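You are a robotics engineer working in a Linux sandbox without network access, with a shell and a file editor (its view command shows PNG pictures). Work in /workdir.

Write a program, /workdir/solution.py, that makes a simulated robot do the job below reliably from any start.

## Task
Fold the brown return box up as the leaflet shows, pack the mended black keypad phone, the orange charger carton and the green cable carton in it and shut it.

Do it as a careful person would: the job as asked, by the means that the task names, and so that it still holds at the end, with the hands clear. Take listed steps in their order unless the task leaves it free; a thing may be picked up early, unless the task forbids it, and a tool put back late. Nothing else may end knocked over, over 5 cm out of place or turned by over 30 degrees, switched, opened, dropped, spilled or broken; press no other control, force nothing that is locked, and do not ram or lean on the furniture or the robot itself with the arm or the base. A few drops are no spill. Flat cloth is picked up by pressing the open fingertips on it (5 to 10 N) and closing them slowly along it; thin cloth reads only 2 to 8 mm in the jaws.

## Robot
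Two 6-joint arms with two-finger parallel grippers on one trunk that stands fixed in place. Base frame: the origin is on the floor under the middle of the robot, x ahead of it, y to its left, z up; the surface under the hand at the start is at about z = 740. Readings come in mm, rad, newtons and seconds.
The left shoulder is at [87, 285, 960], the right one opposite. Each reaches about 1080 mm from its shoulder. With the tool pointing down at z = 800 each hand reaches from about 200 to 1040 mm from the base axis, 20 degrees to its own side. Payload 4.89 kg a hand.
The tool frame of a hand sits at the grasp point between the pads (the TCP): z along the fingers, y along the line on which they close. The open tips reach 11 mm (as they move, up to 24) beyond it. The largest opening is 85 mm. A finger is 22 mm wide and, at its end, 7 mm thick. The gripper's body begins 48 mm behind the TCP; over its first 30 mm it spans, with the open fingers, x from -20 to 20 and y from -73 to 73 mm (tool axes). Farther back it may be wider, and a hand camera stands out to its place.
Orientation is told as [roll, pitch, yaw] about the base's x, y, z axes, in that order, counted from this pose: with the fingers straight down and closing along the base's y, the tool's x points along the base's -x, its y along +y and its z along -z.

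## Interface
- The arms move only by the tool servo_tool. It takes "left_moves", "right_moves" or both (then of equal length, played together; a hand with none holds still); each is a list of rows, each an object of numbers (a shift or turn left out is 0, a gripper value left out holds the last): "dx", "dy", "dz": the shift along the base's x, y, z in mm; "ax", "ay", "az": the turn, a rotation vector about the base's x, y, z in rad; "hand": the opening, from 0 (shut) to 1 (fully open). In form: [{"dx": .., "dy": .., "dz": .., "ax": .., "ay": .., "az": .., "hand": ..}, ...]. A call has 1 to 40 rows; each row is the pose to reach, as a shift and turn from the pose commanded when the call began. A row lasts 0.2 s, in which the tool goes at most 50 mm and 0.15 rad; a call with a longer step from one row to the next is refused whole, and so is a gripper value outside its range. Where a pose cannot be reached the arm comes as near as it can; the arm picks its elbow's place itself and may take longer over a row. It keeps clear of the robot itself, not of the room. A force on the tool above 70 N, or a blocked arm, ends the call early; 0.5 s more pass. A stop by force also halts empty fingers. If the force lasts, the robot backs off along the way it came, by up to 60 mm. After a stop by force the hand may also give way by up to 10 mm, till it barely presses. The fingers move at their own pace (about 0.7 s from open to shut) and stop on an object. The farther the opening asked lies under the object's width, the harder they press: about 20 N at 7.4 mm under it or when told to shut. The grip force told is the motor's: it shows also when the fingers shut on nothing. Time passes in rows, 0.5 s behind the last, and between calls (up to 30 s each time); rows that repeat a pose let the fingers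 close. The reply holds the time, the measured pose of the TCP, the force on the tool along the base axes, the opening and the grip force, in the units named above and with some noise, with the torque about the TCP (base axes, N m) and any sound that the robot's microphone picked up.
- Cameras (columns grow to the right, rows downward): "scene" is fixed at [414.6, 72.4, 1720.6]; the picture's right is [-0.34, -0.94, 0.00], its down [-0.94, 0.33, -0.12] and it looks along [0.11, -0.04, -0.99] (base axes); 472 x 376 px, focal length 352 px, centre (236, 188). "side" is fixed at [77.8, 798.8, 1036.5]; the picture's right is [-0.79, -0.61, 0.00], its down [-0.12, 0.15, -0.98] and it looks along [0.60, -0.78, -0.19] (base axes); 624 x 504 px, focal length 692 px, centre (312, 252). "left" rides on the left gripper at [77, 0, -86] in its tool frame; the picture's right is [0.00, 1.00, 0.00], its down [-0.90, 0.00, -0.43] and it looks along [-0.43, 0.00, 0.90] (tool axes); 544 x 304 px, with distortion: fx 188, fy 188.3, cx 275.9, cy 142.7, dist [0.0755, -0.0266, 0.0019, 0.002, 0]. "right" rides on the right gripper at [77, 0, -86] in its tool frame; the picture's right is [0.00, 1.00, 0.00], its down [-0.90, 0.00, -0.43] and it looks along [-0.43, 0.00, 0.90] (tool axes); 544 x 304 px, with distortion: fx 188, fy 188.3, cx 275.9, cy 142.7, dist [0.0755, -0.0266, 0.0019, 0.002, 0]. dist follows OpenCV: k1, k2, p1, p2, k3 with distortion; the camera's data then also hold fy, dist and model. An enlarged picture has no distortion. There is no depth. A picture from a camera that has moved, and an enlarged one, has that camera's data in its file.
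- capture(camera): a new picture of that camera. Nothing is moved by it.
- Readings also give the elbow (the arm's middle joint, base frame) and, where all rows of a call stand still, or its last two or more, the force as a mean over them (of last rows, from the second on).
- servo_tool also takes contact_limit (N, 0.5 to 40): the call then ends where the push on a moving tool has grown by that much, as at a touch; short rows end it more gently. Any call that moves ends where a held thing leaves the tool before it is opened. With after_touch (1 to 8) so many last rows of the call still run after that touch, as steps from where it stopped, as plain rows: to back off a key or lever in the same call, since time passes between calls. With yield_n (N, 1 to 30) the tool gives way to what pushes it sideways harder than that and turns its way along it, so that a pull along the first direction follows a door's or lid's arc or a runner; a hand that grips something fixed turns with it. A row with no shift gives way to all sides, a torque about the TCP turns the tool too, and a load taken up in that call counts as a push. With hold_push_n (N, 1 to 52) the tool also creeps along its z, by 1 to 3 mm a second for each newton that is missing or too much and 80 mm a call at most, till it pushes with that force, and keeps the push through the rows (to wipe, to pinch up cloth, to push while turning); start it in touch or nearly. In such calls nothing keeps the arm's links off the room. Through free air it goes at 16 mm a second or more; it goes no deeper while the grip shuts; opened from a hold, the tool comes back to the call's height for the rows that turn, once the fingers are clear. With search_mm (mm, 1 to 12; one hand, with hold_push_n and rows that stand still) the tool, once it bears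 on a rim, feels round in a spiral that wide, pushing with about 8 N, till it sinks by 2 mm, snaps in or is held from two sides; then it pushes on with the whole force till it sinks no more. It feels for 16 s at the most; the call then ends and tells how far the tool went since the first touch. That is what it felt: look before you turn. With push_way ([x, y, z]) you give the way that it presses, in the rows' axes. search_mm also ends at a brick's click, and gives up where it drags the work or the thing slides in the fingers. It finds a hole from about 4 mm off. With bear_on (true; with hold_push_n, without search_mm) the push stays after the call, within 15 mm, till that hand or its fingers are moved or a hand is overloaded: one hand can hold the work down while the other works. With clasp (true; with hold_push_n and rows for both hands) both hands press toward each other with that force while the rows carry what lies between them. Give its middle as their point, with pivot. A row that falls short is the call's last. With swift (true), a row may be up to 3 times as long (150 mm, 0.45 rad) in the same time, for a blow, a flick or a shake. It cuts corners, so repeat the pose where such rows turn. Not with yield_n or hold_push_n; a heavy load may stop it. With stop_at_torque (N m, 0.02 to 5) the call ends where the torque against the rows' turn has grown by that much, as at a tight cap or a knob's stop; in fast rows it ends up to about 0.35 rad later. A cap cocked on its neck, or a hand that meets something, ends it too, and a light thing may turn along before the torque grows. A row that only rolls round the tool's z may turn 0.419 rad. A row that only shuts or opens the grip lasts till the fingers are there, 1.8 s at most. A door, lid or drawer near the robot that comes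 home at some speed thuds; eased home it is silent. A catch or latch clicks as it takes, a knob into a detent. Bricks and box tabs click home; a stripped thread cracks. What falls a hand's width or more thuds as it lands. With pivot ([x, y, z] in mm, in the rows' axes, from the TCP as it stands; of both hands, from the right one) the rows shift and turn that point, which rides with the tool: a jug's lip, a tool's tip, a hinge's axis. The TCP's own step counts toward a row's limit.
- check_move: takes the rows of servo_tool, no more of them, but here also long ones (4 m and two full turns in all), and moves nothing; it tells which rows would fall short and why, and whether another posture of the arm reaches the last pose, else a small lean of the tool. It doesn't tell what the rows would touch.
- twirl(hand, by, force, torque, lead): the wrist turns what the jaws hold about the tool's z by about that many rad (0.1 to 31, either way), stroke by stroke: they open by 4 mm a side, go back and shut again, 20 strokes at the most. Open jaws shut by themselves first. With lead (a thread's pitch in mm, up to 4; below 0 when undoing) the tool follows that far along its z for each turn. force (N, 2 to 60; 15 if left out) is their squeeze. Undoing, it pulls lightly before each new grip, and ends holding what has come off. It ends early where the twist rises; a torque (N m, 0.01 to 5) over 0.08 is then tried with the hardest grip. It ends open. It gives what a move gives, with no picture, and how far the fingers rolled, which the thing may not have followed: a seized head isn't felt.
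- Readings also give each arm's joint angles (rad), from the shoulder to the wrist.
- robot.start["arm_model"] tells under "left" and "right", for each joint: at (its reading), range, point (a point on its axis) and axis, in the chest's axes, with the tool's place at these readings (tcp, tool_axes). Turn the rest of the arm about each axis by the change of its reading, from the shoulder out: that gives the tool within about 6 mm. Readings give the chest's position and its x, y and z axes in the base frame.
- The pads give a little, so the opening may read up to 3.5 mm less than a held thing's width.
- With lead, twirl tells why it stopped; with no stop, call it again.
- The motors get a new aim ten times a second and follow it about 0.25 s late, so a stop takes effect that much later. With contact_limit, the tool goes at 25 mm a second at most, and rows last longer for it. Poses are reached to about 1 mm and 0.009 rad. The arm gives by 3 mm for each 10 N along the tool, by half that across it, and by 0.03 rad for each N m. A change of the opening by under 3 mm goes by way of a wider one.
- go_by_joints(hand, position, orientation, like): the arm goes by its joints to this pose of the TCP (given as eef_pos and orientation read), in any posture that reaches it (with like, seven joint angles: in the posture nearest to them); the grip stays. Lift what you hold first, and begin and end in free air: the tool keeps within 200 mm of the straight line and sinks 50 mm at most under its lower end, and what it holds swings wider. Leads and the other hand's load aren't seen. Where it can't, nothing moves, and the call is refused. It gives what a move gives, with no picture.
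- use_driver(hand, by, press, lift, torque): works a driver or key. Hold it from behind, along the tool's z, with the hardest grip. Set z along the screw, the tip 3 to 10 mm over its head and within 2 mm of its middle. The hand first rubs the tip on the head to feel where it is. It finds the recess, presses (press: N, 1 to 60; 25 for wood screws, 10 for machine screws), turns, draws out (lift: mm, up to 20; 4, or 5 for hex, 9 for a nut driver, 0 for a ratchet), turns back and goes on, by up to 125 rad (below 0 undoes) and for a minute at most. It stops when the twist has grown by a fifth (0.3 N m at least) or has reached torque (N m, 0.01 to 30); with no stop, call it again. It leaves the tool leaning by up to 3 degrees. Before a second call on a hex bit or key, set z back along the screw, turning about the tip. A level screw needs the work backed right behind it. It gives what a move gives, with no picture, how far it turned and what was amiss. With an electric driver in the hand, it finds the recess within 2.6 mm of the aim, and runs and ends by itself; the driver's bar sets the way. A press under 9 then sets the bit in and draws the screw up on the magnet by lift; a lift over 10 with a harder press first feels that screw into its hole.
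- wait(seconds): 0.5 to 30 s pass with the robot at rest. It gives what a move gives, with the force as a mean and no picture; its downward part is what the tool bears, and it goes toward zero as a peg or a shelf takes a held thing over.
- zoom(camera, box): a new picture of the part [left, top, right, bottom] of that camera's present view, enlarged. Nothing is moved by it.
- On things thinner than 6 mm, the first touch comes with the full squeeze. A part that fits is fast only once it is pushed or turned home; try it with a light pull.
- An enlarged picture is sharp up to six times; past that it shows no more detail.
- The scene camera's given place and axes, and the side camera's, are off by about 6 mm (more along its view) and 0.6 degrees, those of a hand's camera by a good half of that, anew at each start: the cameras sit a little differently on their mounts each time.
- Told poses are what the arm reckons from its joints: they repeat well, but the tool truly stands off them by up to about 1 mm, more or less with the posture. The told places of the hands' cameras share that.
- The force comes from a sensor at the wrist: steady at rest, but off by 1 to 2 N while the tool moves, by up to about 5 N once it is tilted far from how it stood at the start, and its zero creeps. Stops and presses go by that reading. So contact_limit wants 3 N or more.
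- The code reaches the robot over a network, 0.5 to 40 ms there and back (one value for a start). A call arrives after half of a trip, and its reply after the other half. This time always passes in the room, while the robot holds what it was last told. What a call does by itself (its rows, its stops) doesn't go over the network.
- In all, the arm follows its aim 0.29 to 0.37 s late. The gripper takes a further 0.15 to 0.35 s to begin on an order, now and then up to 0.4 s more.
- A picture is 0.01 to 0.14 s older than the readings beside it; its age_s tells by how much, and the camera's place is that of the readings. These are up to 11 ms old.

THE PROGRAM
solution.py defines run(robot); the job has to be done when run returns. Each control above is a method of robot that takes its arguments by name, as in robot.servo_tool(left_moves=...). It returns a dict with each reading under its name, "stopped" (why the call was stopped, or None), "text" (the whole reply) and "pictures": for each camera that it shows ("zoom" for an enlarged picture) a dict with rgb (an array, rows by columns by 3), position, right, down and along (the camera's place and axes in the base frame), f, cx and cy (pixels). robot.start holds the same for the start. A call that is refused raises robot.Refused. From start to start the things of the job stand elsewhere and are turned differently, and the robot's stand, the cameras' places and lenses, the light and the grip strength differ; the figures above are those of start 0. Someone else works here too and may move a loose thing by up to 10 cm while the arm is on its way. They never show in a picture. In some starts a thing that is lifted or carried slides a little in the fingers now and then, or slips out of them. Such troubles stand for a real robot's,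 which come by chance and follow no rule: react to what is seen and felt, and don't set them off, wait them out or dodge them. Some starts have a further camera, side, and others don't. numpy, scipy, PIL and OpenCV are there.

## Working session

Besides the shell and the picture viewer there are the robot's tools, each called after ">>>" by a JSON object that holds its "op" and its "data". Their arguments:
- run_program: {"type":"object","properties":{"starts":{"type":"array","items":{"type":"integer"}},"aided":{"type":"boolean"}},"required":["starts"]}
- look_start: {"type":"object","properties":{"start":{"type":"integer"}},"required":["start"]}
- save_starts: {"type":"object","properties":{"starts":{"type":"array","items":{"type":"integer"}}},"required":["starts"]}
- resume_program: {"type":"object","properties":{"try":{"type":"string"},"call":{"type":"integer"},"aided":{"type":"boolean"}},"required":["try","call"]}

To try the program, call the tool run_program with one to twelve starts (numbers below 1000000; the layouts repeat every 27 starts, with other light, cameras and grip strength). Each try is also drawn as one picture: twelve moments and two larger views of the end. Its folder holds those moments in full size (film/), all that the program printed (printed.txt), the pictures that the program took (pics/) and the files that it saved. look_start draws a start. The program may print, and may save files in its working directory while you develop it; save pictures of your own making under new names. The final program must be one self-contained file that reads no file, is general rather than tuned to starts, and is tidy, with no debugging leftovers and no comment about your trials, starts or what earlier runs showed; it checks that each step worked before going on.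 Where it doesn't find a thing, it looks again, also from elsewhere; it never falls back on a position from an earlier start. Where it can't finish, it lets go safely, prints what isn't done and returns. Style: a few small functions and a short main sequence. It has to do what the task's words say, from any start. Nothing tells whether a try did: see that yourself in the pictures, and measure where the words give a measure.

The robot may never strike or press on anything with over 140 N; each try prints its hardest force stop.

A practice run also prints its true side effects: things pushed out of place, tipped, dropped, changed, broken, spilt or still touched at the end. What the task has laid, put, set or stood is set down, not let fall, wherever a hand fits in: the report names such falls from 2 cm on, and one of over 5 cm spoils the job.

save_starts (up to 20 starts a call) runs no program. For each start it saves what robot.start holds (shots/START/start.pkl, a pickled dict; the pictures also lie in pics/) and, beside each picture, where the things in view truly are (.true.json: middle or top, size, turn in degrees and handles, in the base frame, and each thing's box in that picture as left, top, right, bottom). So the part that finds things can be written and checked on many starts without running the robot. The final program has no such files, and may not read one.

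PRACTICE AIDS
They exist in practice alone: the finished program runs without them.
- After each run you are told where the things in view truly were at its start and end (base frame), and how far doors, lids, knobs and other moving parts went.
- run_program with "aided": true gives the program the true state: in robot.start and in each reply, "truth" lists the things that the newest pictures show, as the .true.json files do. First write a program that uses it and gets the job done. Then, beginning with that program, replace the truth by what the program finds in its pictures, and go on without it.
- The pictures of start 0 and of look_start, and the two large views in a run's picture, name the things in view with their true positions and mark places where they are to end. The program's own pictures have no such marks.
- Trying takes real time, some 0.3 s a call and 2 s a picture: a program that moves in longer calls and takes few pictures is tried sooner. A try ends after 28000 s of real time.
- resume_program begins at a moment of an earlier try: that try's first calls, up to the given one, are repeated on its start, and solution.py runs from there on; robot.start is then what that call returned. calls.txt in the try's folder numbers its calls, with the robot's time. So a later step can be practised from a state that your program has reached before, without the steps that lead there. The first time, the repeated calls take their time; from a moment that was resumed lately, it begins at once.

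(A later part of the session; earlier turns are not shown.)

>>> {"op": "run_program", "data": {"starts": [1,2,3,5,6,8,9,10,12,14,17,19], "aided": true}}

```text
start 1: the program ran to its end; ended at 27 s after 26 calls; force stops 0; side effects: none; picture: runs/037_start1/film.png
truly, at the start (base frame, mm): brown return box middle [498.0, 211.0, 741.0], turned -64.0 degrees; mended black keypad phone middle [606.0, -167.0, 748.0], turned 38.0 degrees; brown return box inside top [499.0, 212.0, 743.0], turned -64.0 degrees; orange charger carton middle [654.0, -47.0, 752.0], turned 65.0 degrees; green cable carton middle [453.0, -16.0, 749.0], turned 1.0 degrees; brown return box left back ear middle [522.0, 356.0, 741.0], turned to 0.0 degrees (shut 90.0, open 0.0); brown return box left lid wing middle [602.0, 383.0, 741.0], turned to 0.0 degrees (shut 90.0, open 0.0); brown return box back wall middle [574.0, 248.0, 741.0], turned to -0.0 degrees (shut 90.0, open 0.0); brown return box lid middle [647.0, 283.0, 741.0], turned to 0.0 degrees (shut 90.0, open 0.0); brown return box left side middle [446.0, 320.0, 741.0], turned to 0.0 degrees (shut 90.0, open 0.0); brown return box lid flap middle [715.0, 316.0, 741.0], turned to 0.0 degrees (shut 90.0, open 0.0); brown return box right lid wing middle [696.0, 186.0, 741.0], turned to 0.0 degrees (shut 90.0, open 0.0); brown return box right back ear middle [626.0, 140.0, 741.0], turned to 0.0 degrees (shut 90.0, open 0.0); brown return box left front ear middle [367.0, 282.0, 741.0], turned to -0.0 degrees (shut 90.0, open 0.0); brown return box front wall middle [421.0, 175.0, 741.0], turned to -0.0 degrees (shut 90.0, open 0.0); green bench cloth middle [674.0, -376.0, 765.0], its own corners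 [[594.0, -361.0, 755.0], [591.0, -436.0, 745.0], [638.0, -419.0, 767.0], [699.0, -266.0, 741.0]], 22% lying open
truly, at the end (base frame, mm): brown return box middle [498.0, 211.0, 741.0], turned -64.0 degrees; mended black keypad phone middle [606.0, -167.0, 748.0], turned 38.0 degrees; brown return box inside top [499.0, 212.0, 743.0], turned -64.0 degrees; orange charger carton middle [654.0, -47.0, 752.0], turned 65.0 degrees; green cable carton middle [453.0, -16.0, 749.0], turned 1.0 degrees; brown return box right front ear middle [471.0, 65.0, 741.0], turned to -0.0 degrees (shut 90.0, open 0.0); brown return box right side middle [550.0, 103.0, 741.0], turned to 0.0 degrees (shut 90.0, open 0.0); brown return box inner wall middle [373.0, 151.0, 741.0], turned to 0.0 degrees (shut 90.0, open 0.0); brown return box wall top middle [396.0, 163.0, 741.0], turned to 0.0 degrees (shut 90.0, open 0.0); brown return box front wall middle [421.0, 175.0, 741.0], turned to -0.0 degrees (shut 90.0, open 0.0); brown return box left lid wing middle [602.0, 383.0, 741.0], turned to 0.0 degrees (shut 90.0, open 0.0); brown return box left back ear middle [522.0, 356.0, 741.0], turned to 0.0 degrees (shut 90.0, open 0.0); brown return box right back ear middle [626.0, 140.0, 741.0], turned to 0.0 degrees (shut 90.0, open 0.0); teal port panel middle [657.0, 637.0, 760.0], turned -90.0 degrees; brown return box left side middle [446.0, 320.0, 741.0], turned to 0.0 degrees (shut 90.0, open 0.0); black torch panel middle [657.0, 685.0, 760.0], turned -90.0 degrees
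truly, parts that move: brown return box left back ear turns from 90 (shut) to 0 (open) degrees: 0 at the start, 0 to 0 on the way, 0 at the end; brown return box left lid wing turns from 90 (shut) to 0 (open) degrees: 0 at the start, 0 to 0 on the way, 0 at the end; brown return box back wall turns from 90 (shut) to 0 (open) degrees: -0 at the start, -0 to -0 on the way, -0 at the end; brown return box lid turns from 90 (shut) to 0 (open) degrees: 0 at the start, 0 to 0 on the way, 0 at the end; brown return box left side turns from 90 (shut) to 0 (open) degrees: 0 at the start, 0 to 0 on the way, 0 at the end; brown return box lid flap turns from 90 (shut) to 0 (open) degrees: 0 at the start, 0 to 0 on the way, 0 at the end; brown return box right lid wing turns from 90 (shut) to 0 (open) degrees: 0 at the start, 0 to 0 on the way, 0 at the end; brown return box right back ear turns from 90 (shut) to 0 (open) degrees: 0 at the start, 0 to 0 on the way, 0 at the end

start 2: the program ran to its end; ended at 26 s after 26 calls; force stops 0; side effects: none; picture: runs/037_start2/film.png
truly, at the start (base frame, mm): brown return box middle [371.0, 53.0, 741.0], turned -69.0 degrees; mended black keypad phone middle [296.0, -238.0, 748.0], turned 96.0 degrees; brown return box inside top [372.0, 54.0, 743.0], turned -69.0 degrees; orange charger carton middle [500.0, -204.0, 752.0], turned -134.0 degrees; green cable carton middle [547.0, -108.0, 749.0], turned 3.0 degrees; brown return box lid middle [525.0, 113.0, 741.0], turned to -0.0 degrees (shut 90.0, open 0.0); brown return box lid flap middle [595.0, 141.0, 741.0], turned to 0.0 degrees (shut 90.0, open 0.0); brown return box right lid wing middle [567.0, 13.0, 741.0], turned to 0.0 degrees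 (shut 90.0, open 0.0); brown return box back wall middle [450.0, 84.0, 741.0], turned to -0.0 degrees (shut 90.0, open 0.0); brown return box right back ear middle [493.0, -28.0, 741.0], turned to 0.0 degrees (shut 90.0, open 0.0); brown return box left lid wing middle [487.0, 216.0, 741.0], turned to 0.0 degrees (shut 90.0, open 0.0); brown return box left back ear middle [406.0, 196.0, 741.0], turned to 0.0 degrees (shut 90.0, open 0.0); brown return box right side middle [414.0, -59.0, 741.0], turned to 0.0 degrees (shut 90.0, open 0.0); green bench cloth middle [574.0, -476.0, 765.0], its own corners [[494.0, -461.0, 755.0], [492.0, -536.0, 745.0], [538.0, -518.0, 767.0], [599.0, -366.0, 741.0]], 22% lying open; box folding leaflet middle [849.0, 20.0, 873.0], turned -90.0 degrees; brown return box left side middle [327.0, 165.0, 741.0], turned to 0.0 degrees (shut 90.0, open 0.0)
truly, at the end (base frame, mm): brown return box middle [371.0, 53.0, 741.0], turned -69.0 degrees; mended black keypad phone middle [296.0, -238.0, 748.0], turned 96.0 degrees; brown return box inside top [372.0, 54.0, 743.0], turned -69.0 degrees; orange charger carton middle [500.0, -204.0, 752.0], turned -134.0 degrees; green cable carton middle [547.0, -108.0, 749.0], turned 3.0 degrees; brown return box right back ear middle [493.0, -28.0, 741.0], turned to 0.0 degrees (shut 90.0, open 0.0); brown return box right lid wing middle [567.0, 13.0, 741.0], turned to 0.0 degrees (shut 90.0, open 0.0); brown return box right side middle [414.0, -59.0, 741.0], turned to 0.0 degrees (shut 90.0, open 0.0); brown return box right front ear middle [333.0, -90.0, 741.0], turned to -0.0 degrees (shut 90.0, open 0.0); brown return box back wall middle [450.0, 84.0, 741.0], turned to -0.0 degrees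 (shut 90.0, open 0.0); brown return box left back ear middle [406.0, 196.0, 741.0], turned to 0.0 degrees (shut 90.0, open 0.0); brown return box left lid wing middle [487.0, 216.0, 741.0], turned to 0.0 degrees (shut 90.0, open 0.0); brown return box lid middle [525.0, 113.0, 741.0], turned to -0.0 degrees (shut 90.0, open 0.0); brown return box lid flap middle [595.0, 141.0, 741.0], turned to 0.0 degrees (shut 90.0, open 0.0); brown return box left side middle [327.0, 165.0, 741.0], turned to 0.0 degrees (shut 90.0, open 0.0); brown return box front wall middle [291.0, 22.0, 741.0], turned to -0.0 degrees (shut 90.0, open 0.0)
truly, parts that move: brown return box lid turns from 90 (shut) to 0 (open) degrees: -0 at the start, -0 to -0 on the way, -0 at the end; brown return box lid flap turns from 90 (shut) to 0 (open) degrees: 0 at the start, 0 to 0 on the way, 0 at the end; brown return box right lid wing turns from 90 (shut) to 0 (open) degrees: 0 at the start, 0 to 0 on the way, 0 at the end; brown return box back wall turns from 90 (shut) to 0 (open) degrees: -0 at the start, -0 to -0 on the way, -0 at the end; brown return box right back ear turns from 90 (shut) to 0 (open) degrees: 0 at the start, 0 to 0 on the way, 0 at the end; brown return box left lid wing turns from 90 (shut) to 0 (open) degrees: 0 at the start, 0 to 0 on the way, 0 at the end; brown return box left back ear turns from 90 (shut) to 0 (open) degrees: 0 at the start, 0 to 0 on the way, 0 at the end; brown return box right side turns from 90 (shut) to 0 (open) degrees: 0 at the start, 0 to 0 on the way, 0 at the end

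start 3: the program ran to its end; ended at 25 s after 26 calls; force stops 0; side effects: none; picture: runs/037_start3/film.png
truly, at the start (base frame, mm): brown return box middle [645.0, 106.0, 741.0], turned 85.0 degrees; mended black keypad phone middle [521.0, -132.0, 748.0], turned 93.0 degrees; brown return box inside top [643.0, 106.0, 743.0], turned 85.0 degrees; orange charger carton middle [641.0, -160.0, 752.0], turned 128.0 degrees; green cable carton middle [779.0, -156.0, 749.0], turned -4.0 degrees; green bench cloth middle [674.0, -426.0, 765.0], its own corners [[594.0, -411.0, 755.0], [592.0, -486.0, 745.0], [638.0, -468.0, 767.0], [699.0, -316.0, 741.0]], 22% lying open; brown return box right back ear middle [570.0, 233.0, 741.0], turned to 0.0 degrees (shut 90.0, open 0.0); brown return box right side middle [655.0, 226.0, 741.0], turned to 0.0 degrees (shut 90.0, open 0.0); yellow polishing cloth middle [453.0, -422.0, 760.0], its own corners [[528.0, -371.0, 741.0], [510.0, -463.0, 743.0], [388.0, -497.0, 741.0], [475.0, -359.0, 750.0]], 24% lying open; brown return box right lid wing middle [487.0, 229.0, 741.0], turned to 0.0 degrees (shut 90.0, open 0.0); brown return box right front ear middle [742.0, 219.0, 741.0], turned to -0.0 degrees (shut 90.0, open 0.0); brown return box back wall middle [560.0, 113.0, 741.0], turned to -0.0 degrees (shut 90.0, open 0.0); small white spray middle [618.0, -605.0, 798.0], turned -90.0 degrees; brown return box lid middle [480.0, 120.0, 741.0], turned to -0.0 degrees (shut 90.0, open 0.0); brown return box front wall middle [730.0, 99.0, 741.0], turned to -0.0 degrees (shut 90.0, open 0.0); brown return box wall top middle [757.0, 97.0, 741.0], turned to -0.0 degrees (shut 90.0, open 0.0)
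truly, at the end (base frame, mm): brown return box middle [645.0, 106.0, 741.0], turned 85.0 degrees; mended black keypad phone middle [521.0, -132.0, 748.0], turned 93.0 degrees; brown return box inside top [643.0, 106.0, 743.0], turned 85.0 degrees; orange charger carton middle [641.0, -160.0, 752.0], turned 128.0 degrees; green cable carton middle [779.0, -156.0, 749.0], turned -4.0 degrees; brown return box left front ear middle [722.0, -21.0, 741.0], turned to -0.0 degrees (shut 90.0, open 0.0); brown return box left side middle [635.0, -13.0, 741.0], turned to 0.0 degrees (shut 90.0, open 0.0); brown return box right back ear middle [570.0, 233.0, 741.0], turned to 0.0 degrees (shut 90.0, open 0.0); box folding leaflet middle [938.0, 44.0, 873.0], turned -86.0 degrees; brown return box right side middle [655.0, 226.0, 741.0], turned to 0.0 degrees (shut 90.0, open 0.0); brown return box right lid wing middle [487.0, 229.0, 741.0], turned to 0.0 degrees (shut 90.0, open 0.0); brown return box inner wall middle [783.0, 95.0, 741.0], turned to -0.0 degrees (shut 90.0, open 0.0); brown return box wall top middle [757.0, 97.0, 741.0], turned to -0.0 degrees (shut 90.0, open 0.0); brown return box front wall middle [730.0, 99.0, 741.0], turned to -0.0 degrees (shut 90.0, open 0.0); brown return box left back ear middle [551.0, -6.0, 741.0], turned to 0.0 degrees (shut 90.0, open 0.0); brown return box right front ear middle [742.0, 219.0, 741.0], turned to -0.0 degrees (shut 90.0, open 0.0)
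truly, parts that move: brown return box right back ear turns from 90 (shut) to 0 (open) degrees: 0 at the start, 0 to 0 on the way, 0 at the end; brown return box right side turns from 90 (shut) to 0 (open) degrees: 0 at the start, 0 to 0 on the way, 0 at the end; brown return box right lid wing turns from 90 (shut) to 0 (open) degrees: 0 at the start, 0 to 0 on the way, 0 at the end; brown return box right front ear turns from 90 (shut) to 0 (open) degrees: -0 at the start, -0 to -0 on the way, -0 at the end; brown return box back wall turns from 90 (shut) to 0 (open) degrees: -0 at the start, -0 to -0 on the way, -0 at the end; brown return box lid turns from 90 (shut) to 0 (open) degrees: -0 at the start, -0 to -0 on the way, -0 at the end; brown return box front wall turns from 90 (shut) to 0 (open) degrees: -0 at the start, -0 to -0 on the way, -0 at the end; brown return box wall top turns from 90 (shut) to 0 (open) degrees: -0 at the start, -0 to -0 on the way, -0 at the end

start 5: the program ran to its end; ended at 29 s after 26 calls; force stops 0; side effects: none; picture: runs/037_start5/film.png
truly, at the start (base frame, mm): brown return box middle [516.0, -41.0, 741.0], turned -54.0 degrees; mended black keypad phone middle [602.0, -281.0, 748.0], turned -2.0 degrees; brown return box inside top [517.0, -40.0, 743.0], turned -54.0 degrees; orange charger carton middle [810.0, -205.0, 752.0], turned 153.0 degrees; green cable carton middle [723.0, -203.0, 749.0], turned 161.0 degrees; brown return box lid middle [650.0, 56.0, 741.0], turned to -0.0 degrees (shut 90.0, open 0.0); brown return box back wall middle [585.0, 9.0, 741.0], turned to -0.0 degrees (shut 90.0, open 0.0); brown return box lid flap middle [711.0, 101.0, 741.0], turned to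 0.0 degrees (shut 90.0, open 0.0); brown return box left lid wing middle [587.0, 146.0, 741.0], turned to 0.0 degrees (shut 90.0, open 0.0); brown return box right lid wing middle [716.0, -31.0, 741.0], turned to 0.0 degrees (shut 90.0, open 0.0); brown return box left back ear middle [514.0, 106.0, 741.0], turned to 0.0 degrees (shut 90.0, open 0.0); brown return box right back ear middle [655.0, -88.0, 741.0], turned to 0.0 degrees (shut 90.0, open 0.0); yellow polishing cloth middle [503.0, -472.0, 760.0], its own corners [[578.0, -421.0, 741.0], [560.0, -513.0, 743.0], [438.0, -547.0, 741.0], [525.0, -409.0, 750.0]], 24% lying open; green bench cloth middle [724.0, -476.0, 765.0], its own corners [[644.0, -461.0, 755.0], [642.0, -536.0, 745.0], [688.0, -518.0, 767.0], [749.0, -366.0, 741.0]], 22% lying open; brown return box left side middle [445.0, 56.0, 741.0], turned to 0.0 degrees (shut 90.0, open 0.0); brown return box right side middle [587.0, -138.0, 741.0], turned to 0.0 degrees (shut 90.0, open 0.0)
truly, at the end (base frame, mm): brown return box middle [516.0, -41.0, 741.0], turned -54.0 degrees; mended black keypad phone middle [602.0, -281.0, 748.0], turned -2.0 degrees; brown return box inside top [517.0, -40.0, 743.0], turned -54.0 degrees; orange charger carton middle [810.0, -205.0, 752.0], turned 153.0 degrees; green cable carton middle [723.0, -203.0, 749.0], turned 161.0 degrees; brown return box right back ear middle [655.0, -88.0, 741.0], turned to 0.0 degrees (shut 90.0, open 0.0); brown return box right side middle [587.0, -138.0, 741.0], turned to 0.0 degrees (shut 90.0, open 0.0); brown return box right lid wing middle [716.0, -31.0, 741.0], turned to 0.0 degrees (shut 90.0, open 0.0); brown return box right front ear middle [516.0, -190.0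, 741.0], turned to -0.0 degrees (shut 90.0, open 0.0); brown return box left lid wing middle [587.0, 146.0, 741.0], turned to 0.0 degrees (shut 90.0, open 0.0); brown return box left back ear middle [514.0, 106.0, 741.0], turned to 0.0 degrees (shut 90.0, open 0.0); brown return box back wall middle [585.0, 9.0, 741.0], turned to -0.0 degrees (shut 90.0, open 0.0); green bench cloth middle [724.0, -476.0, 765.0], its own corners [[644.0, -461.0, 755.0], [642.0, -536.0, 745.0], [688.0, -518.0, 767.0], [749.0, -366.0, 741.0]], 22% lying open; box folding leaflet middle [961.0, -34.0, 873.0], turned -90.0 degrees; brown return box lid middle [650.0, 56.0, 741.0], turned to -0.0 degrees (shut 90.0, open 0.0); brown return box lid flap middle [711.0, 101.0, 741.0], turned to 0.0 degrees (shut 90.0, open 0.0)
truly, parts that move: brown return box lid turns from 90 (shut) to 0 (open) degrees: -0 at the start, -0 to -0 on the way, -0 at the end; brown return box back wall turns from 90 (shut) to 0 (open) degrees: -0 at the start, -0 to -0 on the way, -0 at the end; brown return box lid flap turns from 90 (shut) to 0 (open) degrees: 0 at the start, 0 to 0 on the way, 0 at the end; brown return box left lid wing turns from 90 (shut) to 0 (open) degrees: 0 at the start, 0 to 0 on the way, 0 at the end; brown return box right lid wing turns from 90 (shut) to 0 (open) degrees: 0 at the start, 0 to 0 on the way, 0 at the end; brown return box left back ear turns from 90 (shut) to 0 (open) degrees: 0 at the start, 0 to 0 on the way, 0 at the end; brown return box right back ear turns from 90 (shut) to 0 (open) degrees: 0 at the start, 0 to 0 on the way, 0 at the end; brown return box left side turns from 90 (shut) to 0 (open) degrees: 0 at the start, 0 to 0 on the way, 0 at the end

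start 6: the program ran to its end; ended at 25 s after 26 calls; force stops 0; side effects: none; picture: runs/037_start6/film.png
truly, at the start (base frame, mm): brown return box middle [397.0, 142.0, 741.0], turned -82.0 degrees; mended black keypad phone middle [396.0, -107.0, 748.0], turned 57.0 degrees; brown return box inside top [399.0, 143.0, 743.0], turned -82.0 degrees; orange charger carton middle [502.0, -75.0, 752.0], turned 88.0 degrees; green cable carton middle [602.0, -83.0, 749.0], turned 54.0 degrees; brown return box left lid wing middle [547.0, 275.0, 741.0], turned to 0.0 degrees (shut 90.0, open 0.0); brown return box lid flap middle [635.0, 177.0, 741.0], turned to 0.0 degrees (shut 90.0, open 0.0); brown return box lid middle [561.0, 166.0, 741.0], turned to -0.0 degrees (shut 90.0, open 0.0); brown return box left back ear middle [463.0, 273.0, 741.0], turned to 0.0 degrees (shut 90.0, open 0.0); brown return box back wall middle [481.0, 155.0, 741.0], turned to -0.0 degrees (shut 90.0, open 0.0); brown return box right back ear middle [498.0, 36.0, 741.0], turned to 0.0 degrees (shut 90.0, open 0.0); brown return box left side middle [380.0, 261.0, 741.0], turned to 0.0 degrees (shut 90.0, open 0.0); green bench cloth middle [624.0, -376.0, 765.0], its own corners [[544.0, -361.0, 755.0], [541.0, -436.0, 745.0], [588.0, -419.0, 767.0], [649.0, -266.0, 741.0]], 22% lying open; brown return box right lid wing middle [579.0, 59.0, 741.0], turned to 0.0 degrees (shut 90.0, open 0.0); brown return box right side middle [414.0, 23.0, 741.0], turned to 0.0 degrees (shut 90.0, open 0.0); yellow polishing cloth middle [403.0, -372.0, 760.0], its own corners [[477.0, -321.0, 741.0], [460.0, -414.0, 743.0], [338.0, -448.0, 741.0], [424.0, -309.0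, 750.0]], 24% lying open
truly, at the end (base frame, mm): brown return box middle [397.0, 142.0, 741.0], turned -82.0 degrees; mended black keypad phone middle [396.0, -107.0, 748.0], turned 57.0 degrees; brown return box inside top [399.0, 143.0, 743.0], turned -82.0 degrees; orange charger carton middle [502.0, -75.0, 752.0], turned 88.0 degrees; green cable carton middle [602.0, -83.0, 749.0], turned 54.0 degrees; brown return box right lid wing middle [579.0, 59.0, 741.0], turned to 0.0 degrees (shut 90.0, open 0.0); brown return box right back ear middle [498.0, 36.0, 741.0], turned to 0.0 degrees (shut 90.0, open 0.0); brown return box right side middle [414.0, 23.0, 741.0], turned to 0.0 degrees (shut 90.0, open 0.0); brown return box left back ear middle [463.0, 273.0, 741.0], turned to 0.0 degrees (shut 90.0, open 0.0); brown return box left side middle [380.0, 261.0, 741.0], turned to 0.0 degrees (shut 90.0, open 0.0); brown return box left lid wing middle [547.0, 275.0, 741.0], turned to 0.0 degrees (shut 90.0, open 0.0); brown return box lid middle [561.0, 166.0, 741.0], turned to -0.0 degrees (shut 90.0, open 0.0); brown return box lid flap middle [635.0, 177.0, 741.0], turned to 0.0 degrees (shut 90.0, open 0.0); brown return box back wall middle [481.0, 155.0, 741.0], turned to -0.0 degrees (shut 90.0, open 0.0); brown return box left front ear middle [293.0, 248.0, 741.0], turned to -0.0 degrees (shut 90.0, open 0.0); green bench cloth middle [624.0, -376.0, 765.0], its own corners [[544.0, -361.0, 755.0], [541.0, -436.0, 745.0], [588.0, -419.0, 767.0], [649.0, -266.0, 741.0]], 22% lying open
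truly, parts that move: brown return box left lid wing turns from 90 (shut) to 0 (open) degrees: 0 at the start, 0 to 0 on the way, 0 at the end; brown return box lid flap turns from 90 (shut) to 0 (open) degrees: 0 at the start, 0 to 0 on the way, 0 at the end; brown return box lid turns from 90 (shut) to 0 (open) degrees: -0 at the start, -0 to -0 on the way, -0 at the end; brown return box left back ear turns from 90 (shut) to 0 (open) degrees: 0 at the start, 0 to 0 on the way, 0 at the end; brown return box back wall turns from 90 (shut) to 0 (open) degrees: -0 at the start, -0 to -0 on the way, -0 at the end; brown return box right back ear turns from 90 (shut) to 0 (open) degrees: 0 at the start, 0 to 0 on the way, 0 at the end; brown return box left side turns from 90 (shut) to 0 (open) degrees: 0 at the start, 0 to 0 on the way, 0 at the end; brown return box right lid wing turns from 90 (shut) to 0 (open) degrees: 0 at the start, 0 to 0 on the way, 0 at the end

start 8: the program ran to its end; ended at 26 s after 26 calls; force stops 0; side effects: none; picture: runs/037_start8/film.png
truly, at the start (base frame, mm): brown return box middle [627.0, 10.0, 741.0], turned -156.0 degrees; mended black keypad phone middle [471.0, -195.0, 748.0], turned -172.0 degrees; brown return box inside top [627.0, 9.0, 743.0], turned -156.0 degrees; orange charger carton middle [565.0, -313.0, 752.0], turned -147.0 degrees; green cable carton middle [684.0, -317.0, 749.0], turned 14.0 degrees; brown return box front wall middle [592.0, 89.0, 741.0], turned to -0.0 degrees (shut 90.0, open 0.0); brown return box wall top middle [582.0, 113.0, 741.0], turned to -0.0 degrees (shut 90.0, open 0.0); brown return box inner wall middle [571.0, 137.0, 741.0], turned to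 -0.0 degrees (shut 90.0, open 0.0); brown return box left front ear middle [701.0, 139.0, 741.0], turned to -0.0 degrees (shut 90.0, open 0.0); brown return box right front ear middle [482.0, 42.0, 741.0], turned to -0.0 degrees (shut 90.0, open 0.0); brown return box left side middle [737.0, 59.0, 741.0], turned to 0.0 degrees (shut 90.0, open 0.0); yellow polishing cloth middle [503.0, -522.0, 760.0], its own corners [[578.0, -471.0, 741.0], [560.0, -563.0, 743.0], [438.0, -597.0, 741.0], [525.0, -459.0, 750.0]], 24% lying open; brown return box right side middle [516.0, -38.0, 741.0], turned to 0.0 degrees (shut 90.0, open 0.0); brown return box back wall middle [661.0, -68.0, 741.0], turned to -0.0 degrees (shut 90.0, open 0.0); brown return box left back ear middle [770.0, -19.0, 741.0], turned to 0.0 degrees (shut 90.0, open 0.0); brown return box right lid wing middle [594.0, -187.0, 741.0], turned to 0.0 degrees (shut 90.0, open 0.0)
truly, at the end (base frame, mm): brown return box middle [627.0, 10.0, 741.0], turned -156.0 degrees; mended black keypad phone middle [471.0, -195.0, 748.0], turned -172.0 degrees; brown return box inside top [627.0, 9.0, 743.0], turned -156.0 degrees; orange charger carton middle [565.0, -313.0, 752.0], turned -147.0 degrees; green cable carton middle [684.0, -317.0, 749.0], turned 14.0 degrees; brown return box lid flap middle [723.0, -210.0, 741.0], turned to 0.0 degrees (shut 90.0, open 0.0); brown return box right lid wing middle [594.0, -187.0, 741.0], turned to 0.0 degrees (shut 90.0, open 0.0); brown return box lid middle [693.0, -141.0, 741.0], turned to -0.0 degrees (shut 90.0, open 0.0); green bench cloth middle [724.0, -526.0, 765.0], its own corners [[644.0, -511.0, 755.0], [642.0, -586.0, 745.0], [688.0, -568.0, 767.0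], [749.0, -416.0, 741.0]], 22% lying open; brown return box left front ear middle [701.0, 139.0, 741.0], turned to -0.0 degrees (shut 90.0, open 0.0); brown return box inner wall middle [571.0, 137.0, 741.0], turned to -0.0 degrees (shut 90.0, open 0.0); brown return box wall top middle [582.0, 113.0, 741.0], turned to -0.0 degrees (shut 90.0, open 0.0); brown return box front wall middle [592.0, 89.0, 741.0], turned to -0.0 degrees (shut 90.0, open 0.0); brown return box right back ear middle [551.0, -115.0, 741.0], turned to 0.0 degrees (shut 90.0, open 0.0); brown return box left lid wing middle [794.0, -100.0, 741.0], turned to 0.0 degrees (shut 90.0, open 0.0); brown return box back wall middle [661.0, -68.0, 741.0], turned to -0.0 degrees (shut 90.0, open 0.0)
truly, parts that move: brown return box front wall turns from 90 (shut) to 0 (open) degrees: -0 at the start, -0 to -0 on the way, -0 at the end; brown return box wall top turns from 90 (shut) to 0 (open) degrees: -0 at the start, -0 to -0 on the way, -0 at the end; brown return box inner wall turns from 90 (shut) to 0 (open) degrees: -0 at the start, -0 to -0 on the way, -0 at the end; brown return box left front ear turns from 90 (shut) to 0 (open) degrees: -0 at the start, -0 to -0 on the way, -0 at the end; brown return box right front ear turns from 90 (shut) to 0 (open) degrees: -0 at the start, -0 to -0 on the way, -0 at the end; brown return box left side turns from 90 (shut) to 0 (open) degrees: 0 at the start, 0 to 0 on the way, 0 at the end; brown return box right side turns from 90 (shut) to 0 (open) degrees: 0 at the start, 0 to 0 on the way, 0 at the end; brown return box back wall turns from 90 (shut) to 0 (open) degrees: -0 at the start, -0 to -0 on the way, -0 at the end

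start 9: the program ran to its end; ended at 26 s after 26 calls; force stops 0; side effects: none; picture: runs/037_start9/film.png
truly, at the start (base frame, mm): brown return box middle [362.0, 128.0, 741.0], turned -88.0 degrees; mended black keypad phone middle [484.0, -225.0, 748.0], turned 99.0 degrees; brown return box inside top [364.0, 128.0, 743.0], turned -88.0 degrees; orange charger carton middle [487.0, -133.0, 752.0], turned -128.0 degrees; green cable carton middle [303.0, -111.0, 749.0], turned -8.0 degrees; brown return box lid middle [527.0, 133.0, 741.0], turned to -0.0 degrees (shut 90.0, open 0.0); brown return box lid flap middle [603.0, 135.0, 741.0], turned to 0.0 degrees (shut 90.0, open 0.0); brown return box back wall middle [447.0, 130.0, 741.0], turned to -0.0 degrees (shut 90.0, open 0.0); brown return box left lid wing middle [526.0, 242.0, 741.0], turned to 0.0 degrees (shut 90.0, open 0.0); brown return box right lid wing middle [533.0, 24.0, 741.0], turned to 0.0 degrees (shut 90.0, open 0.0); box folding leaflet middle [791.0, 12.0, 873.0], turned -88.0 degrees; brown return box left back ear middle [443.0, 250.0, 741.0], turned to 0.0 degrees (shut 90.0, open 0.0); green bench cloth middle [524.0, -426.0, 765.0], its own corners [[444.0, -411.0, 755.0], [441.0, -486.0, 745.0], [488.0, -469.0, 767.0], [549.0, -316.0, 741.0]], 22% lying open; brown return box right back ear middle [450.0, 10.0, 741.0], turned to 0.0 degrees (shut 90.0, open 0.0); brown return box left side middle [358.0, 248.0, 741.0], turned to 0.0 degrees (shut 90.0, open 0.0); brown return box right side middle [366.0, 7.0, 741.0], turned to 0.0 degrees (shut 90.0, open 0.0)
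truly, at the end (base frame, mm): brown return box middle [362.0, 128.0, 741.0], turned -88.0 degrees; mended black keypad phone middle [484.0, -225.0, 748.0], turned 99.0 degrees; brown return box inside top [364.0, 128.0, 743.0], turned -88.0 degrees; orange charger carton middle [487.0, -133.0, 752.0], turned -128.0 degrees; green cable carton middle [303.0, -111.0, 749.0], turned -8.0 degrees; brown return box right front ear middle [278.0, 5.0, 741.0], turned to -0.0 degrees (shut 90.0, open 0.0); brown return box right side middle [366.0, 7.0, 741.0], turned to 0.0 degrees (shut 90.0, open 0.0); brown return box right back ear middle [450.0, 10.0, 741.0], turned to 0.0 degrees (shut 90.0, open 0.0); brown return box left back ear middle [443.0, 250.0, 741.0], turned to 0.0 degrees (shut 90.0, open 0.0); brown return box left side middle [358.0, 248.0, 741.0], turned to 0.0 degrees (shut 90.0, open 0.0); brown return box front wall middle [277.0, 125.0, 741.0], turned to -0.0 degrees (shut 90.0, open 0.0); brown return box wall top middle [250.0, 124.0, 741.0], turned to -0.0 degrees (shut 90.0, open 0.0); brown return box inner wall middle [223.0, 123.0, 741.0], turned to -0.0 degrees (shut 90.0, open 0.0); brown return box left lid wing middle [526.0, 242.0, 741.0], turned to 0.0 degrees (shut 90.0, open 0.0); brown return box right lid wing middle [533.0, 24.0, 741.0], turned to 0.0 degrees (shut 90.0, open 0.0); brown return box left front ear middle [271.0, 245.0, 741.0], turned to -0.0 degrees (shut 90.0, open 0.0)
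truly, parts that move: brown return box lid turns from 90 (shut) to 0 (open) degrees: -0 at the start, -0 to -0 on the way, -0 at the end; brown return box lid flap turns from 90 (shut) to 0 (open) degrees: 0 at the start, 0 to 0 on the way, 0 at the end; brown return box back wall turns from 90 (shut) to 0 (open) degrees: -0 at the start, -0 to -0 on the way, -0 at the end; brown return box left lid wing turns from 90 (shut) to 0 (open) degrees: 0 at the start, 0 to 0 on the way, 0 at the end; brown return box right lid wing turns from 90 (shut) to 0 (open) degrees: 0 at the start, 0 to 0 on the way, 0 at the end; brown return box left back ear turns from 90 (shut) to 0 (open) degrees: 0 at the start, 0 to 0 on the way, 0 at the end; brown return box right back ear turns from 90 (shut) to 0 (open) degrees: 0 at the start, 0 to 0 on the way, 0 at the end; brown return box left side turns from 90 (shut) to 0 (open) degrees: 0 at the start, 0 to 0 on the way, 0 at the end

start 10: the program ran to its end; ended at 28 s after 26 calls; force stops 0; side effects: none; picture: runs/037_start10/film.png
truly, at the start (base frame, mm): brown return box middle [491.0, 146.0, 741.0], turned 28.0 degrees; mended black keypad phone middle [553.0, -93.0, 748.0], turned -156.0 degrees; brown return box inside top [490.0, 148.0, 743.0], turned 28.0 degrees; orange charger carton middle [372.0, -65.0, 752.0], turned 21.0 degrees; green cable carton middle [638.0, -105.0, 749.0], turned -3.0 degrees; brown return box right back ear middle [557.0, 277.0, 741.0], turned to 0.0 degrees (shut 90.0, open 0.0); brown return box right side middle [597.0, 202.0, 741.0], turned to 0.0 degrees (shut 90.0, open 0.0); brown return box right lid wing middle [509.0, 346.0, 741.0], turned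 to 0.0 degrees (shut 90.0, open 0.0); brown return box back wall middle [451.0, 222.0, 741.0], turned to -0.0 degrees (shut 90.0, open 0.0); brown return box right front ear middle [638.0, 125.0, 741.0], turned to -0.0 degrees (shut 90.0, open 0.0); green bench cloth middle [574.0, -326.0, 765.0], its own corners [[494.0, -311.0, 755.0], [491.0, -386.0, 745.0], [538.0, -369.0, 767.0], [599.0, -216.0, 741.0]], 22% lying open; brown return box lid middle [414.0, 292.0, 741.0], turned to -0.0 degrees (shut 90.0, open 0.0); brown return box front wall middle [531.0, 71.0, 741.0], turned to -0.0 degrees (shut 90.0, open 0.0); brown return box inner wall middle [555.0, 24.0, 741.0], turned to -0.0 degrees (shut 90.0, open 0.0); brown return box wall top middle [543.0, 47.0, 741.0], turned to -0.0 degrees (shut 90.0, open 0.0); brown return box left front ear middle [425.0, 13.0, 741.0], turned to -0.0 degrees (shut 90.0, open 0.0)
truly, at the end (base frame, mm): brown return box middle [491.0, 146.0, 741.0], turned 28.0 degrees; mended black keypad phone middle [553.0, -93.0, 748.0], turned -156.0 degrees; brown return box inside top [490.0, 148.0, 743.0], turned 28.0 degrees; orange charger carton middle [372.0, -65.0, 752.0], turned 21.0 degrees; green cable carton middle [638.0, -105.0, 749.0], turned -3.0 degrees; brown return box inner wall middle [555.0, 24.0, 741.0], turned to -0.0 degrees (shut 90.0, open 0.0); brown return box wall top middle [543.0, 47.0, 741.0], turned to -0.0 degrees (shut 90.0, open 0.0); brown return box front wall middle [531.0, 71.0, 741.0], turned to -0.0 degrees (shut 90.0, open 0.0); brown return box right lid wing middle [509.0, 346.0, 741.0], turned to 0.0 degrees (shut 90.0, open 0.0); green bench cloth middle [574.0, -326.0, 765.0],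 its own corners [[494.0, -311.0, 755.0], [491.0, -386.0, 745.0], [538.0, -369.0, 767.0], [599.0, -216.0, 741.0]], 22% lying open; brown return box lid flap middle [379.0, 359.0, 741.0], turned to 0.0 degrees (shut 90.0, open 0.0); box folding leaflet middle [823.0, 69.0, 873.0], turned -94.0 degrees; brown return box right front ear middle [638.0, 125.0, 741.0], turned to -0.0 degrees (shut 90.0, open 0.0); brown return box lid middle [414.0, 292.0, 741.0], turned to -0.0 degrees (shut 90.0, open 0.0); brown return box left front ear middle [425.0, 13.0, 741.0], turned to -0.0 degrees (shut 90.0, open 0.0); brown return box right back ear middle [557.0, 277.0, 741.0], turned to 0.0 degrees (shut 90.0, open 0.0)
truly, parts that move: brown return box right back ear turns from 90 (shut) to 0 (open) degrees: 0 at the start, 0 to 0 on the way, 0 at the end; brown return box right side turns from 90 (shut) to 0 (open) degrees: 0 at the start, 0 to 0 on the way, 0 at the end; brown return box right lid wing turns from 90 (shut) to 0 (open) degrees: 0 at the start, 0 to 0 on the way, 0 at the end; brown return box back wall turns from 90 (shut) to 0 (open) degrees: -0 at the start, -0 to -0 on the way, -0 at the end; brown return box right front ear turns from 90 (shut) to 0 (open) degrees: -0 at the start, -0 to -0 on the way, -0 at the end; brown return box lid turns from 90 (shut) to 0 (open) degrees: -0 at the start, -0 to -0 on the way, -0 at the end; brown return box front wall turns from 90 (shut) to 0 (open) degrees: -0 at the start, -0 to -0 on the way, -0 at the end; brown return box inner wall turns from 90 (shut) to 0 (open) degrees: -0 at the start, -0 to -0 on the way, -0 at the end

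start 12: the program ran to its end; ended at 28 s after 26 calls; force stops 0; side effects: none; picture: runs/037_start12/film.png
truly, at the start (base frame, mm): brown return box middle [502.0, -34.0, 741.0], turned 17.0 degrees; mended black keypad phone middle [696.0, -201.0, 748.0], turned 23.0 degrees; brown return box inside top [502.0, -32.0, 743.0], turned 17.0 degrees; orange charger carton middle [583.0, -275.0, 752.0], turned -32.0 degrees; green cable carton middle [754.0, -319.0, 749.0], turned 83.0 degrees; green bench cloth middle [674.0, -526.0, 765.0], its own corners [[594.0, -511.0, 755.0], [591.0, -586.0, 745.0], [638.0, -569.0, 767.0], [699.0, -416.0, 741.0]], 22% lying open; brown return box right back ear middle [593.0, 82.0, 741.0], turned to 0.0 degrees (shut 90.0, open 0.0); brown return box right lid wing middle [558.0, 159.0, 741.0], turned to 0.0 degrees (shut 90.0, open 0.0); brown return box back wall middle [478.0, 48.0, 741.0], turned to -0.0 degrees (shut 90.0, open 0.0); yellow polishing cloth middle [453.0, -522.0, 760.0], its own corners [[527.0, -471.0, 741.0], [510.0, -564.0, 743.0], [388.0, -598.0, 741.0], [474.0, -459.0, 750.0]], 24% lying open; brown return box lid middle [454.0, 124.0, 741.0], turned to 0.0 degrees (shut 90.0, open 0.0); brown return box right side middle [617.0, 1.0, 741.0], turned to 0.0 degrees (shut 90.0, open 0.0); brown return box lid flap middle [432.0, 197.0, 741.0], turned to 0.0 degrees (shut 90.0, open 0.0); small white spray middle [618.0, -705.0, 798.0], turned -90.0 degrees; brown return box left lid wing middle [349.0, 95.0, 741.0], turned to 0.0 degrees (shut 90.0, open 0.0); brown return box right front ear middle [643.0, -83.0, 741.0], turned to -0.0 degrees (shut 90.0, open 0.0)
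truly, at the end (base frame, mm): brown return box middle [502.0, -34.0, 741.0], turned 17.0 degrees; mended black keypad phone middle [696.0, -201.0, 748.0], turned 23.0 degrees; brown return box inside top [502.0, -32.0, 743.0], turned 17.0 degrees; orange charger carton middle [583.0, -275.0, 752.0], turned -32.0 degrees; green cable carton middle [754.0, -319.0, 749.0], turned 83.0 degrees; brown return box lid flap middle [432.0, 197.0, 741.0], turned to 0.0 degrees (shut 90.0, open 0.0); green bench cloth middle [674.0, -526.0, 765.0], its own corners [[594.0, -511.0, 755.0], [591.0, -586.0, 745.0], [638.0, -569.0, 767.0], [699.0, -416.0, 741.0]], 22% lying open; brown return box right lid wing middle [558.0, 159.0, 741.0], turned to 0.0 degrees (shut 90.0, open 0.0); brown return box lid middle [454.0, 124.0, 741.0], turned to 0.0 degrees (shut 90.0, open 0.0); brown return box inner wall middle [542.0, -166.0, 741.0], turned to 0.0 degrees (shut 90.0, open 0.0); brown return box right front ear middle [643.0, -83.0, 741.0], turned to -0.0 degrees (shut 90.0, open 0.0); box folding leaflet middle [891.0, -56.0, 873.0], turned -89.0 degrees; brown return box right back ear middle [593.0, 82.0, 741.0], turned to 0.0 degrees (shut 90.0, open 0.0); brown return box back wall middle [478.0, 48.0, 741.0], turned to -0.0 degrees (shut 90.0, open 0.0); brown return box wall top middle [535.0, -141.0, 741.0], turned to -0.0 degrees (shut 90.0, open 0.0); brown return box left lid wing middle [349.0, 95.0, 741.0], turned to 0.0 degrees (shut 90.0, open 0.0)
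truly, parts that move: brown return box right back ear turns from 90 (shut) to 0 (open) degrees: 0 at the start, 0 to 0 on the way, 0 at the end; brown return box right lid wing turns from 90 (shut) to 0 (open) degrees: 0 at the start, 0 to 0 on the way, 0 at the end; brown return box back wall turns from 90 (shut) to 0 (open) degrees: -0 at the start, -0 to -0 on the way, -0 at the end; brown return box lid turns from 90 (shut) to 0 (open) degrees: 0 at the start, 0 to 0 on the way, 0 at the end; brown return box right side turns from 90 (shut) to 0 (open) degrees: 0 at the start, 0 to 0 on the way, 0 at the end; brown return box lid flap turns from 90 (shut) to 0 (open) degrees: 0 at the start, 0 to 0 on the way, 0 at the end; brown return box left lid wing turns from 90 (shut) to 0 (open) degrees: 0 at the start, 0 to 0 on the way, 0 at the end; brown return box right front ear turns from 90 (shut) to 0 (open) degrees: -0 at the start, -0 to -0 on the way, -0 at the end

start 14: the program ran to its end; ended at 33 s after 26 calls; force stops 0; side effects: none; picture: runs/037_start14/film.png
truly, at the start (base frame, mm): brown return box middle [418.0, 168.0, 741.0], turned -36.0 degrees; mended black keypad phone middle [350.0, -219.0, 748.0], turned -180.0 degrees; brown return box inside top [419.0, 170.0, 743.0], turned -36.0 degrees; orange charger carton middle [372.0, -48.0, 752.0], turned -3.0 degrees; green cable carton middle [462.0, -153.0, 749.0], turned 136.0 degrees; green bench cloth middle [574.0, -426.0, 765.0], its own corners [[494.0, -411.0, 755.0], [491.0, -486.0, 745.0], [538.0, -469.0, 767.0], [599.0, -316.0, 741.0]], 22% lying open; brown return box back wall middle [467.0, 238.0, 741.0], turned to 0.0 degrees (shut 90.0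, open 0.0); brown return box lid middle [514.0, 303.0, 741.0], turned to 0.0 degrees (shut 90.0, open 0.0); brown return box right back ear middle [565.0, 167.0, 741.0], turned to 0.0 degrees (shut 90.0, open 0.0); brown return box right lid wing middle [604.0, 241.0, 741.0], turned to 0.0 degrees (shut 90.0, open 0.0); brown return box lid flap middle [558.0, 364.0, 741.0], turned to 0.0 degrees (shut 90.0, open 0.0); brown return box right side middle [515.0, 98.0, 741.0], turned to 0.0 degrees (shut 90.0, open 0.0); brown return box left lid wing middle [427.0, 369.0, 741.0], turned to 0.0 degrees (shut 90.0, open 0.0); brown return box left back ear middle [370.0, 307.0, 741.0], turned to 0.0 degrees (shut 90.0, open 0.0); brown return box left side middle [320.0, 238.0, 741.0], turned to 0.0 degrees (shut 90.0, open 0.0); brown return box front wall middle [368.0, 99.0, 741.0], turned to -0.0 degrees (shut 90.0, open 0.0)
truly, at the end (base frame, mm): brown return box middle [418.0, 168.0, 741.0], turned -36.0 degrees; mended black keypad phone middle [350.0, -219.0, 748.0], turned -180.0 degrees; brown return box inside top [419.0, 170.0, 743.0], turned -36.0 degrees; orange charger carton middle [372.0, -48.0, 752.0], turned -3.0 degrees; green cable carton middle [462.0, -153.0, 749.0], turned 136.0 degrees; brown return box right front ear middle [464.0, 27.0, 741.0], turned to -0.0 degrees (shut 90.0, open 0.0); brown return box left lid wing middle [427.0, 369.0, 741.0], turned to 0.0 degrees (shut 90.0, open 0.0); brown return box lid flap middle [558.0, 364.0, 741.0], turned to 0.0 degrees (shut 90.0, open 0.0); teal port panel middle [557.0, 587.0, 760.0], turned -90.0 degrees; brown return box inner wall middle [337.0, 56.0, 741.0], turned to 0.0 degrees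 (shut 90.0, open 0.0); brown return box left back ear middle [370.0, 307.0, 741.0], turned to 0.0 degrees (shut 90.0, open 0.0); brown return box lid middle [514.0, 303.0, 741.0], turned to 0.0 degrees (shut 90.0, open 0.0); brown return box wall top middle [352.0, 77.0, 741.0], turned to 0.0 degrees (shut 90.0, open 0.0); brown return box right side middle [515.0, 98.0, 741.0], turned to 0.0 degrees (shut 90.0, open 0.0); black torch panel middle [557.0, 635.0, 760.0], turned -90.0 degrees; brown return box front wall middle [368.0, 99.0, 741.0], turned to -0.0 degrees (shut 90.0, open 0.0)
truly, parts that move: brown return box back wall turns from 90 (shut) to 0 (open) degrees: 0 at the start, 0 to 0 on the way, 0 at the end; brown return box lid turns from 90 (shut) to 0 (open) degrees: 0 at the start, 0 to 0 on the way, 0 at the end; brown return box right back ear turns from 90 (shut) to 0 (open) degrees: 0 at the start, 0 to 0 on the way, 0 at the end; brown return box right lid wing turns from 90 (shut) to 0 (open) degrees: 0 at the start, 0 to 0 on the way, 0 at the end; brown return box lid flap turns from 90 (shut) to 0 (open) degrees: 0 at the start, 0 to 0 on the way, 0 at the end; brown return box right side turns from 90 (shut) to 0 (open) degrees: 0 at the start, 0 to 0 on the way, 0 at the end; brown return box left lid wing turns from 90 (shut) to 0 (open) degrees: 0 at the start, 0 to 0 on the way, 0 at the end; brown return box left back ear turns from 90 (shut) to 0 (open) degrees: 0 at the start, 0 to 0 on the way, 0 at the end

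start 17: the program ran to its end; ended at 29 s after 26 calls; force stops 0; side effects: none; picture: runs/037_start17/film.png
truly, at the start (base frame, mm): brown return box middle [559.0, 204.0, 741.0], turned 116.0 degrees; mended black keypad phone middle [458.0, -139.0, 748.0], turned -157.0 degrees; brown return box inside top [558.0, 203.0, 743.0], turned 116.0 degrees; orange charger carton middle [546.0, -104.0, 752.0], turned 174.0 degrees; green cable carton middle [667.0, -9.0, 749.0], turned 17.0 degrees; brown return box right front ear middle [586.0, 350.0, 741.0], turned to -0.0 degrees (shut 90.0, open 0.0); brown return box inner wall middle [684.0, 264.0, 741.0], turned to 0.0 degrees (shut 90.0, open 0.0); teal port panel middle [657.0, 637.0, 760.0], turned -90.0 degrees; brown return box wall top middle [660.0, 253.0, 741.0], turned to -0.0 degrees (shut 90.0, open 0.0); brown return box left back ear middle [535.0, 59.0, 741.0], turned to 0.0 degrees (shut 90.0, open 0.0); green bench cloth middle [674.0, -376.0, 765.0], its own corners [[594.0, -361.0, 755.0], [591.0, -436.0, 745.0], [638.0, -419.0, 767.0], [699.0, -266.0, 741.0]], 22% lying open; brown return box front wall middle [636.0, 241.0, 741.0], turned to -0.0 degrees (shut 90.0, open 0.0); box folding leaflet middle [895.0, 28.0, 873.0], turned -102.0 degrees; brown return box left side middle [612.0, 96.0, 741.0], turned to 0.0 degrees (shut 90.0, open 0.0); brown return box right side middle [507.0, 312.0, 741.0], turned to 0.0 degrees (shut 90.0, open 0.0); brown return box left lid wing middle [456.0, 32.0, 741.0], turned to 0.0 degrees (shut 90.0, open 0.0)
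truly, at the end (base frame, mm): brown return box middle [559.0, 204.0, 741.0], turned 116.0 degrees; mended black keypad phone middle [458.0, -139.0, 748.0], turned -157.0 degrees; brown return box inside top [558.0, 203.0, 743.0], turned 116.0 degrees; orange charger carton middle [546.0, -104.0, 752.0], turned 174.0 degrees; green cable carton middle [667.0, -9.0, 749.0], turned 17.0 degrees; brown return box left side middle [612.0, 96.0, 741.0], turned to 0.0 degrees (shut 90.0, open 0.0); brown return box left front ear middle [690.0, 134.0, 741.0], turned to -0.0 degrees (shut 90.0, open 0.0); brown return box left back ear middle [535.0, 59.0, 741.0], turned to 0.0 degrees (shut 90.0, open 0.0); box folding leaflet middle [895.0, 28.0, 873.0], turned -102.0 degrees; brown return box right front ear middle [586.0, 350.0, 741.0], turned to -0.0 degrees (shut 90.0, open 0.0); brown return box left lid wing middle [456.0, 32.0, 741.0], turned to 0.0 degrees (shut 90.0, open 0.0); brown return box right side middle [507.0, 312.0, 741.0], turned to 0.0 degrees (shut 90.0, open 0.0); brown return box front wall middle [636.0, 241.0, 741.0], turned to -0.0 degrees (shut 90.0, open 0.0); brown return box back wall middle [483.0, 167.0, 741.0], turned to -0.0 degrees (shut 90.0, open 0.0); brown return box right back ear middle [431.0, 275.0, 741.0], turned to 0.0 degrees (shut 90.0, open 0.0); brown return box wall top middle [660.0, 253.0, 741.0], turned to -0.0 degrees (shut 90.0, open 0.0)
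truly, parts that move: brown return box right front ear turns from 90 (shut) to 0 (open) degrees: -0 at the start, -0 to -0 on the way, -0 at the end; brown return box inner wall turns from 90 (shut) to 0 (open) degrees: 0 at the start, 0 to 0 on the way, 0 at the end; brown return box wall top turns from 90 (shut) to 0 (open) degrees: -0 at the start, -0 to -0 on the way, -0 at the end; brown return box left back ear turns from 90 (shut) to 0 (open) degrees: 0 at the start, 0 to 0 on the way, 0 at the end; brown return box front wall turns from 90 (shut) to 0 (open) degrees: -0 at the start, -0 to -0 on the way, -0 at the end; brown return box left side turns from 90 (shut) to 0 (open) degrees: 0 at the start, 0 to 0 on the way, 0 at the end; brown return box right side turns from 90 (shut) to 0 (open) degrees: 0 at the start, 0 to 0 on the way, 0 at the end; brown return box left lid wing turns from 90 (shut) to 0 (open) degrees: 0 at the start, 0 to 0 on the way, 0 at the end

start 19: the program ran to its end; ended at 26 s after 26 calls; force stops 0; side effects: none; picture: runs/037_start19/film.png
truly, at the start (base frame, mm): brown return box middle [334.0, 181.0, 741.0], turned -86.0 degrees; mended black keypad phone middle [463.0, -78.0, 748.0], turned -87.0 degrees; brown return box inside top [336.0, 181.0, 743.0], turned -86.0 degrees; orange charger carton middle [356.0, -49.0, 752.0], turned -34.0 degrees; green cable carton middle [575.0, -94.0, 749.0], turned 37.0 degrees; green bench cloth middle [524.0, -326.0, 765.0], its own corners [[444.0, -311.0, 755.0], [441.0, -386.0, 745.0], [488.0, -369.0, 767.0], [549.0, -216.0, 741.0]], 22% lying open; box folding leaflet middle [799.0, 136.0, 873.0], turned -90.0 degrees; brown return box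 lid flap middle [574.0, 200.0, 741.0], turned to 0.0 degrees (shut 90.0, open 0.0); brown return box left lid wing middle [493.0, 303.0, 741.0], turned to 0.0 degrees (shut 90.0, open 0.0); brown return box lid middle [499.0, 194.0, 741.0], turned to -0.0 degrees (shut 90.0, open 0.0); small white spray middle [468.0, -505.0, 798.0], turned -90.0 degrees; brown return box left back ear middle [409.0, 307.0, 741.0], turned to 0.0 degrees (shut 90.0, open 0.0); brown return box back wall middle [419.0, 188.0, 741.0], turned to -0.0 degrees (shut 90.0, open 0.0); brown return box right lid wing middle [510.0, 85.0, 741.0], turned to 0.0 degrees (shut 90.0, open 0.0); caddy leaflet middle [782.0, -630.0, 873.0], turned -90.0 degrees; yellow polishing cloth middle [303.0, -322.0, 760.0], its own corners [[377.0, -271.0, 741.0], [360.0, -364.0, 743.0], [238.0, -398.0, 741.0], [324.0, -259.0, 750.0]], 24% lying open
truly, at the end (base frame, mm): brown return box middle [334.0, 181.0, 741.0], turned -86.0 degrees; mended black keypad phone middle [463.0, -78.0, 748.0], turned -87.0 degrees; brown return box inside top [336.0, 181.0, 743.0], turned -86.0 degrees; orange charger carton middle [356.0, -49.0, 752.0], turned -34.0 degrees; green cable carton middle [575.0, -94.0, 749.0], turned 37.0 degrees; brown return box right lid wing middle [510.0, 85.0, 741.0], turned to 0.0 degrees (shut 90.0, open 0.0); brown return box right back ear middle [428.0, 68.0, 741.0], turned to 0.0 degrees (shut 90.0, open 0.0); brown return box left back ear middle [409.0, 307.0, 741.0], turned to 0.0 degrees (shut 90.0, open 0.0); green bench cloth middle [524.0, -326.0, 765.0], its own corners [[444.0, -311.0, 755.0], [441.0, -386.0, 745.0], [488.0, -369.0, 767.0], [549.0, -216.0, 741.0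]], 22% lying open; brown return box left side middle [325.0, 301.0, 741.0], turned to 0.0 degrees (shut 90.0, open 0.0); brown return box left lid wing middle [493.0, 303.0, 741.0], turned to 0.0 degrees (shut 90.0, open 0.0); brown return box left front ear middle [238.0, 294.0, 741.0], turned to -0.0 degrees (shut 90.0, open 0.0); brown return box right side middle [343.0, 62.0, 741.0], turned to 0.0 degrees (shut 90.0, open 0.0); brown return box lid flap middle [574.0, 200.0, 741.0], turned to 0.0 degrees (shut 90.0, open 0.0); brown return box lid middle [499.0, 194.0, 741.0], turned to -0.0 degrees (shut 90.0, open 0.0); box folding leaflet middle [799.0, 136.0, 873.0], turned -90.0 degrees
truly, parts that move: brown return box lid flap turns from 90 (shut) to 0 (open) degrees: 0 at the start, 0 to 0 on the way, 0 at the end; brown return box left lid wing turns from 90 (shut) to 0 (open) degrees: 0 at the start, 0 to 0 on the way, 0 at the end; brown return box lid turns from 90 (shut) to 0 (open) degrees: -0 at the start, -0 to -0 on the way, -0 at the end; brown return box left back ear turns from 90 (shut) to 0 (open) degrees: 0 at the start, 0 to 0 on the way, 0 at the end; brown return box back wall turns from 90 (shut) to 0 (open) degrees: -0 at the start, -0 to -0 on the way, -0 at the end; brown return box right lid wing turns from 90 (shut) to 0 (open) degrees: 0 at the start, 0 to 0 on the way, 0 at the end; brown return box left side turns from 90 (shut) to 0 (open) degrees: 0 at the start, 0 to 0 on the way, 0 at the end; brown return box right back ear turns from 90 (shut) to 0 (open) degrees: 0 at the start, 0 to 0 on the way, 0 at the end
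```

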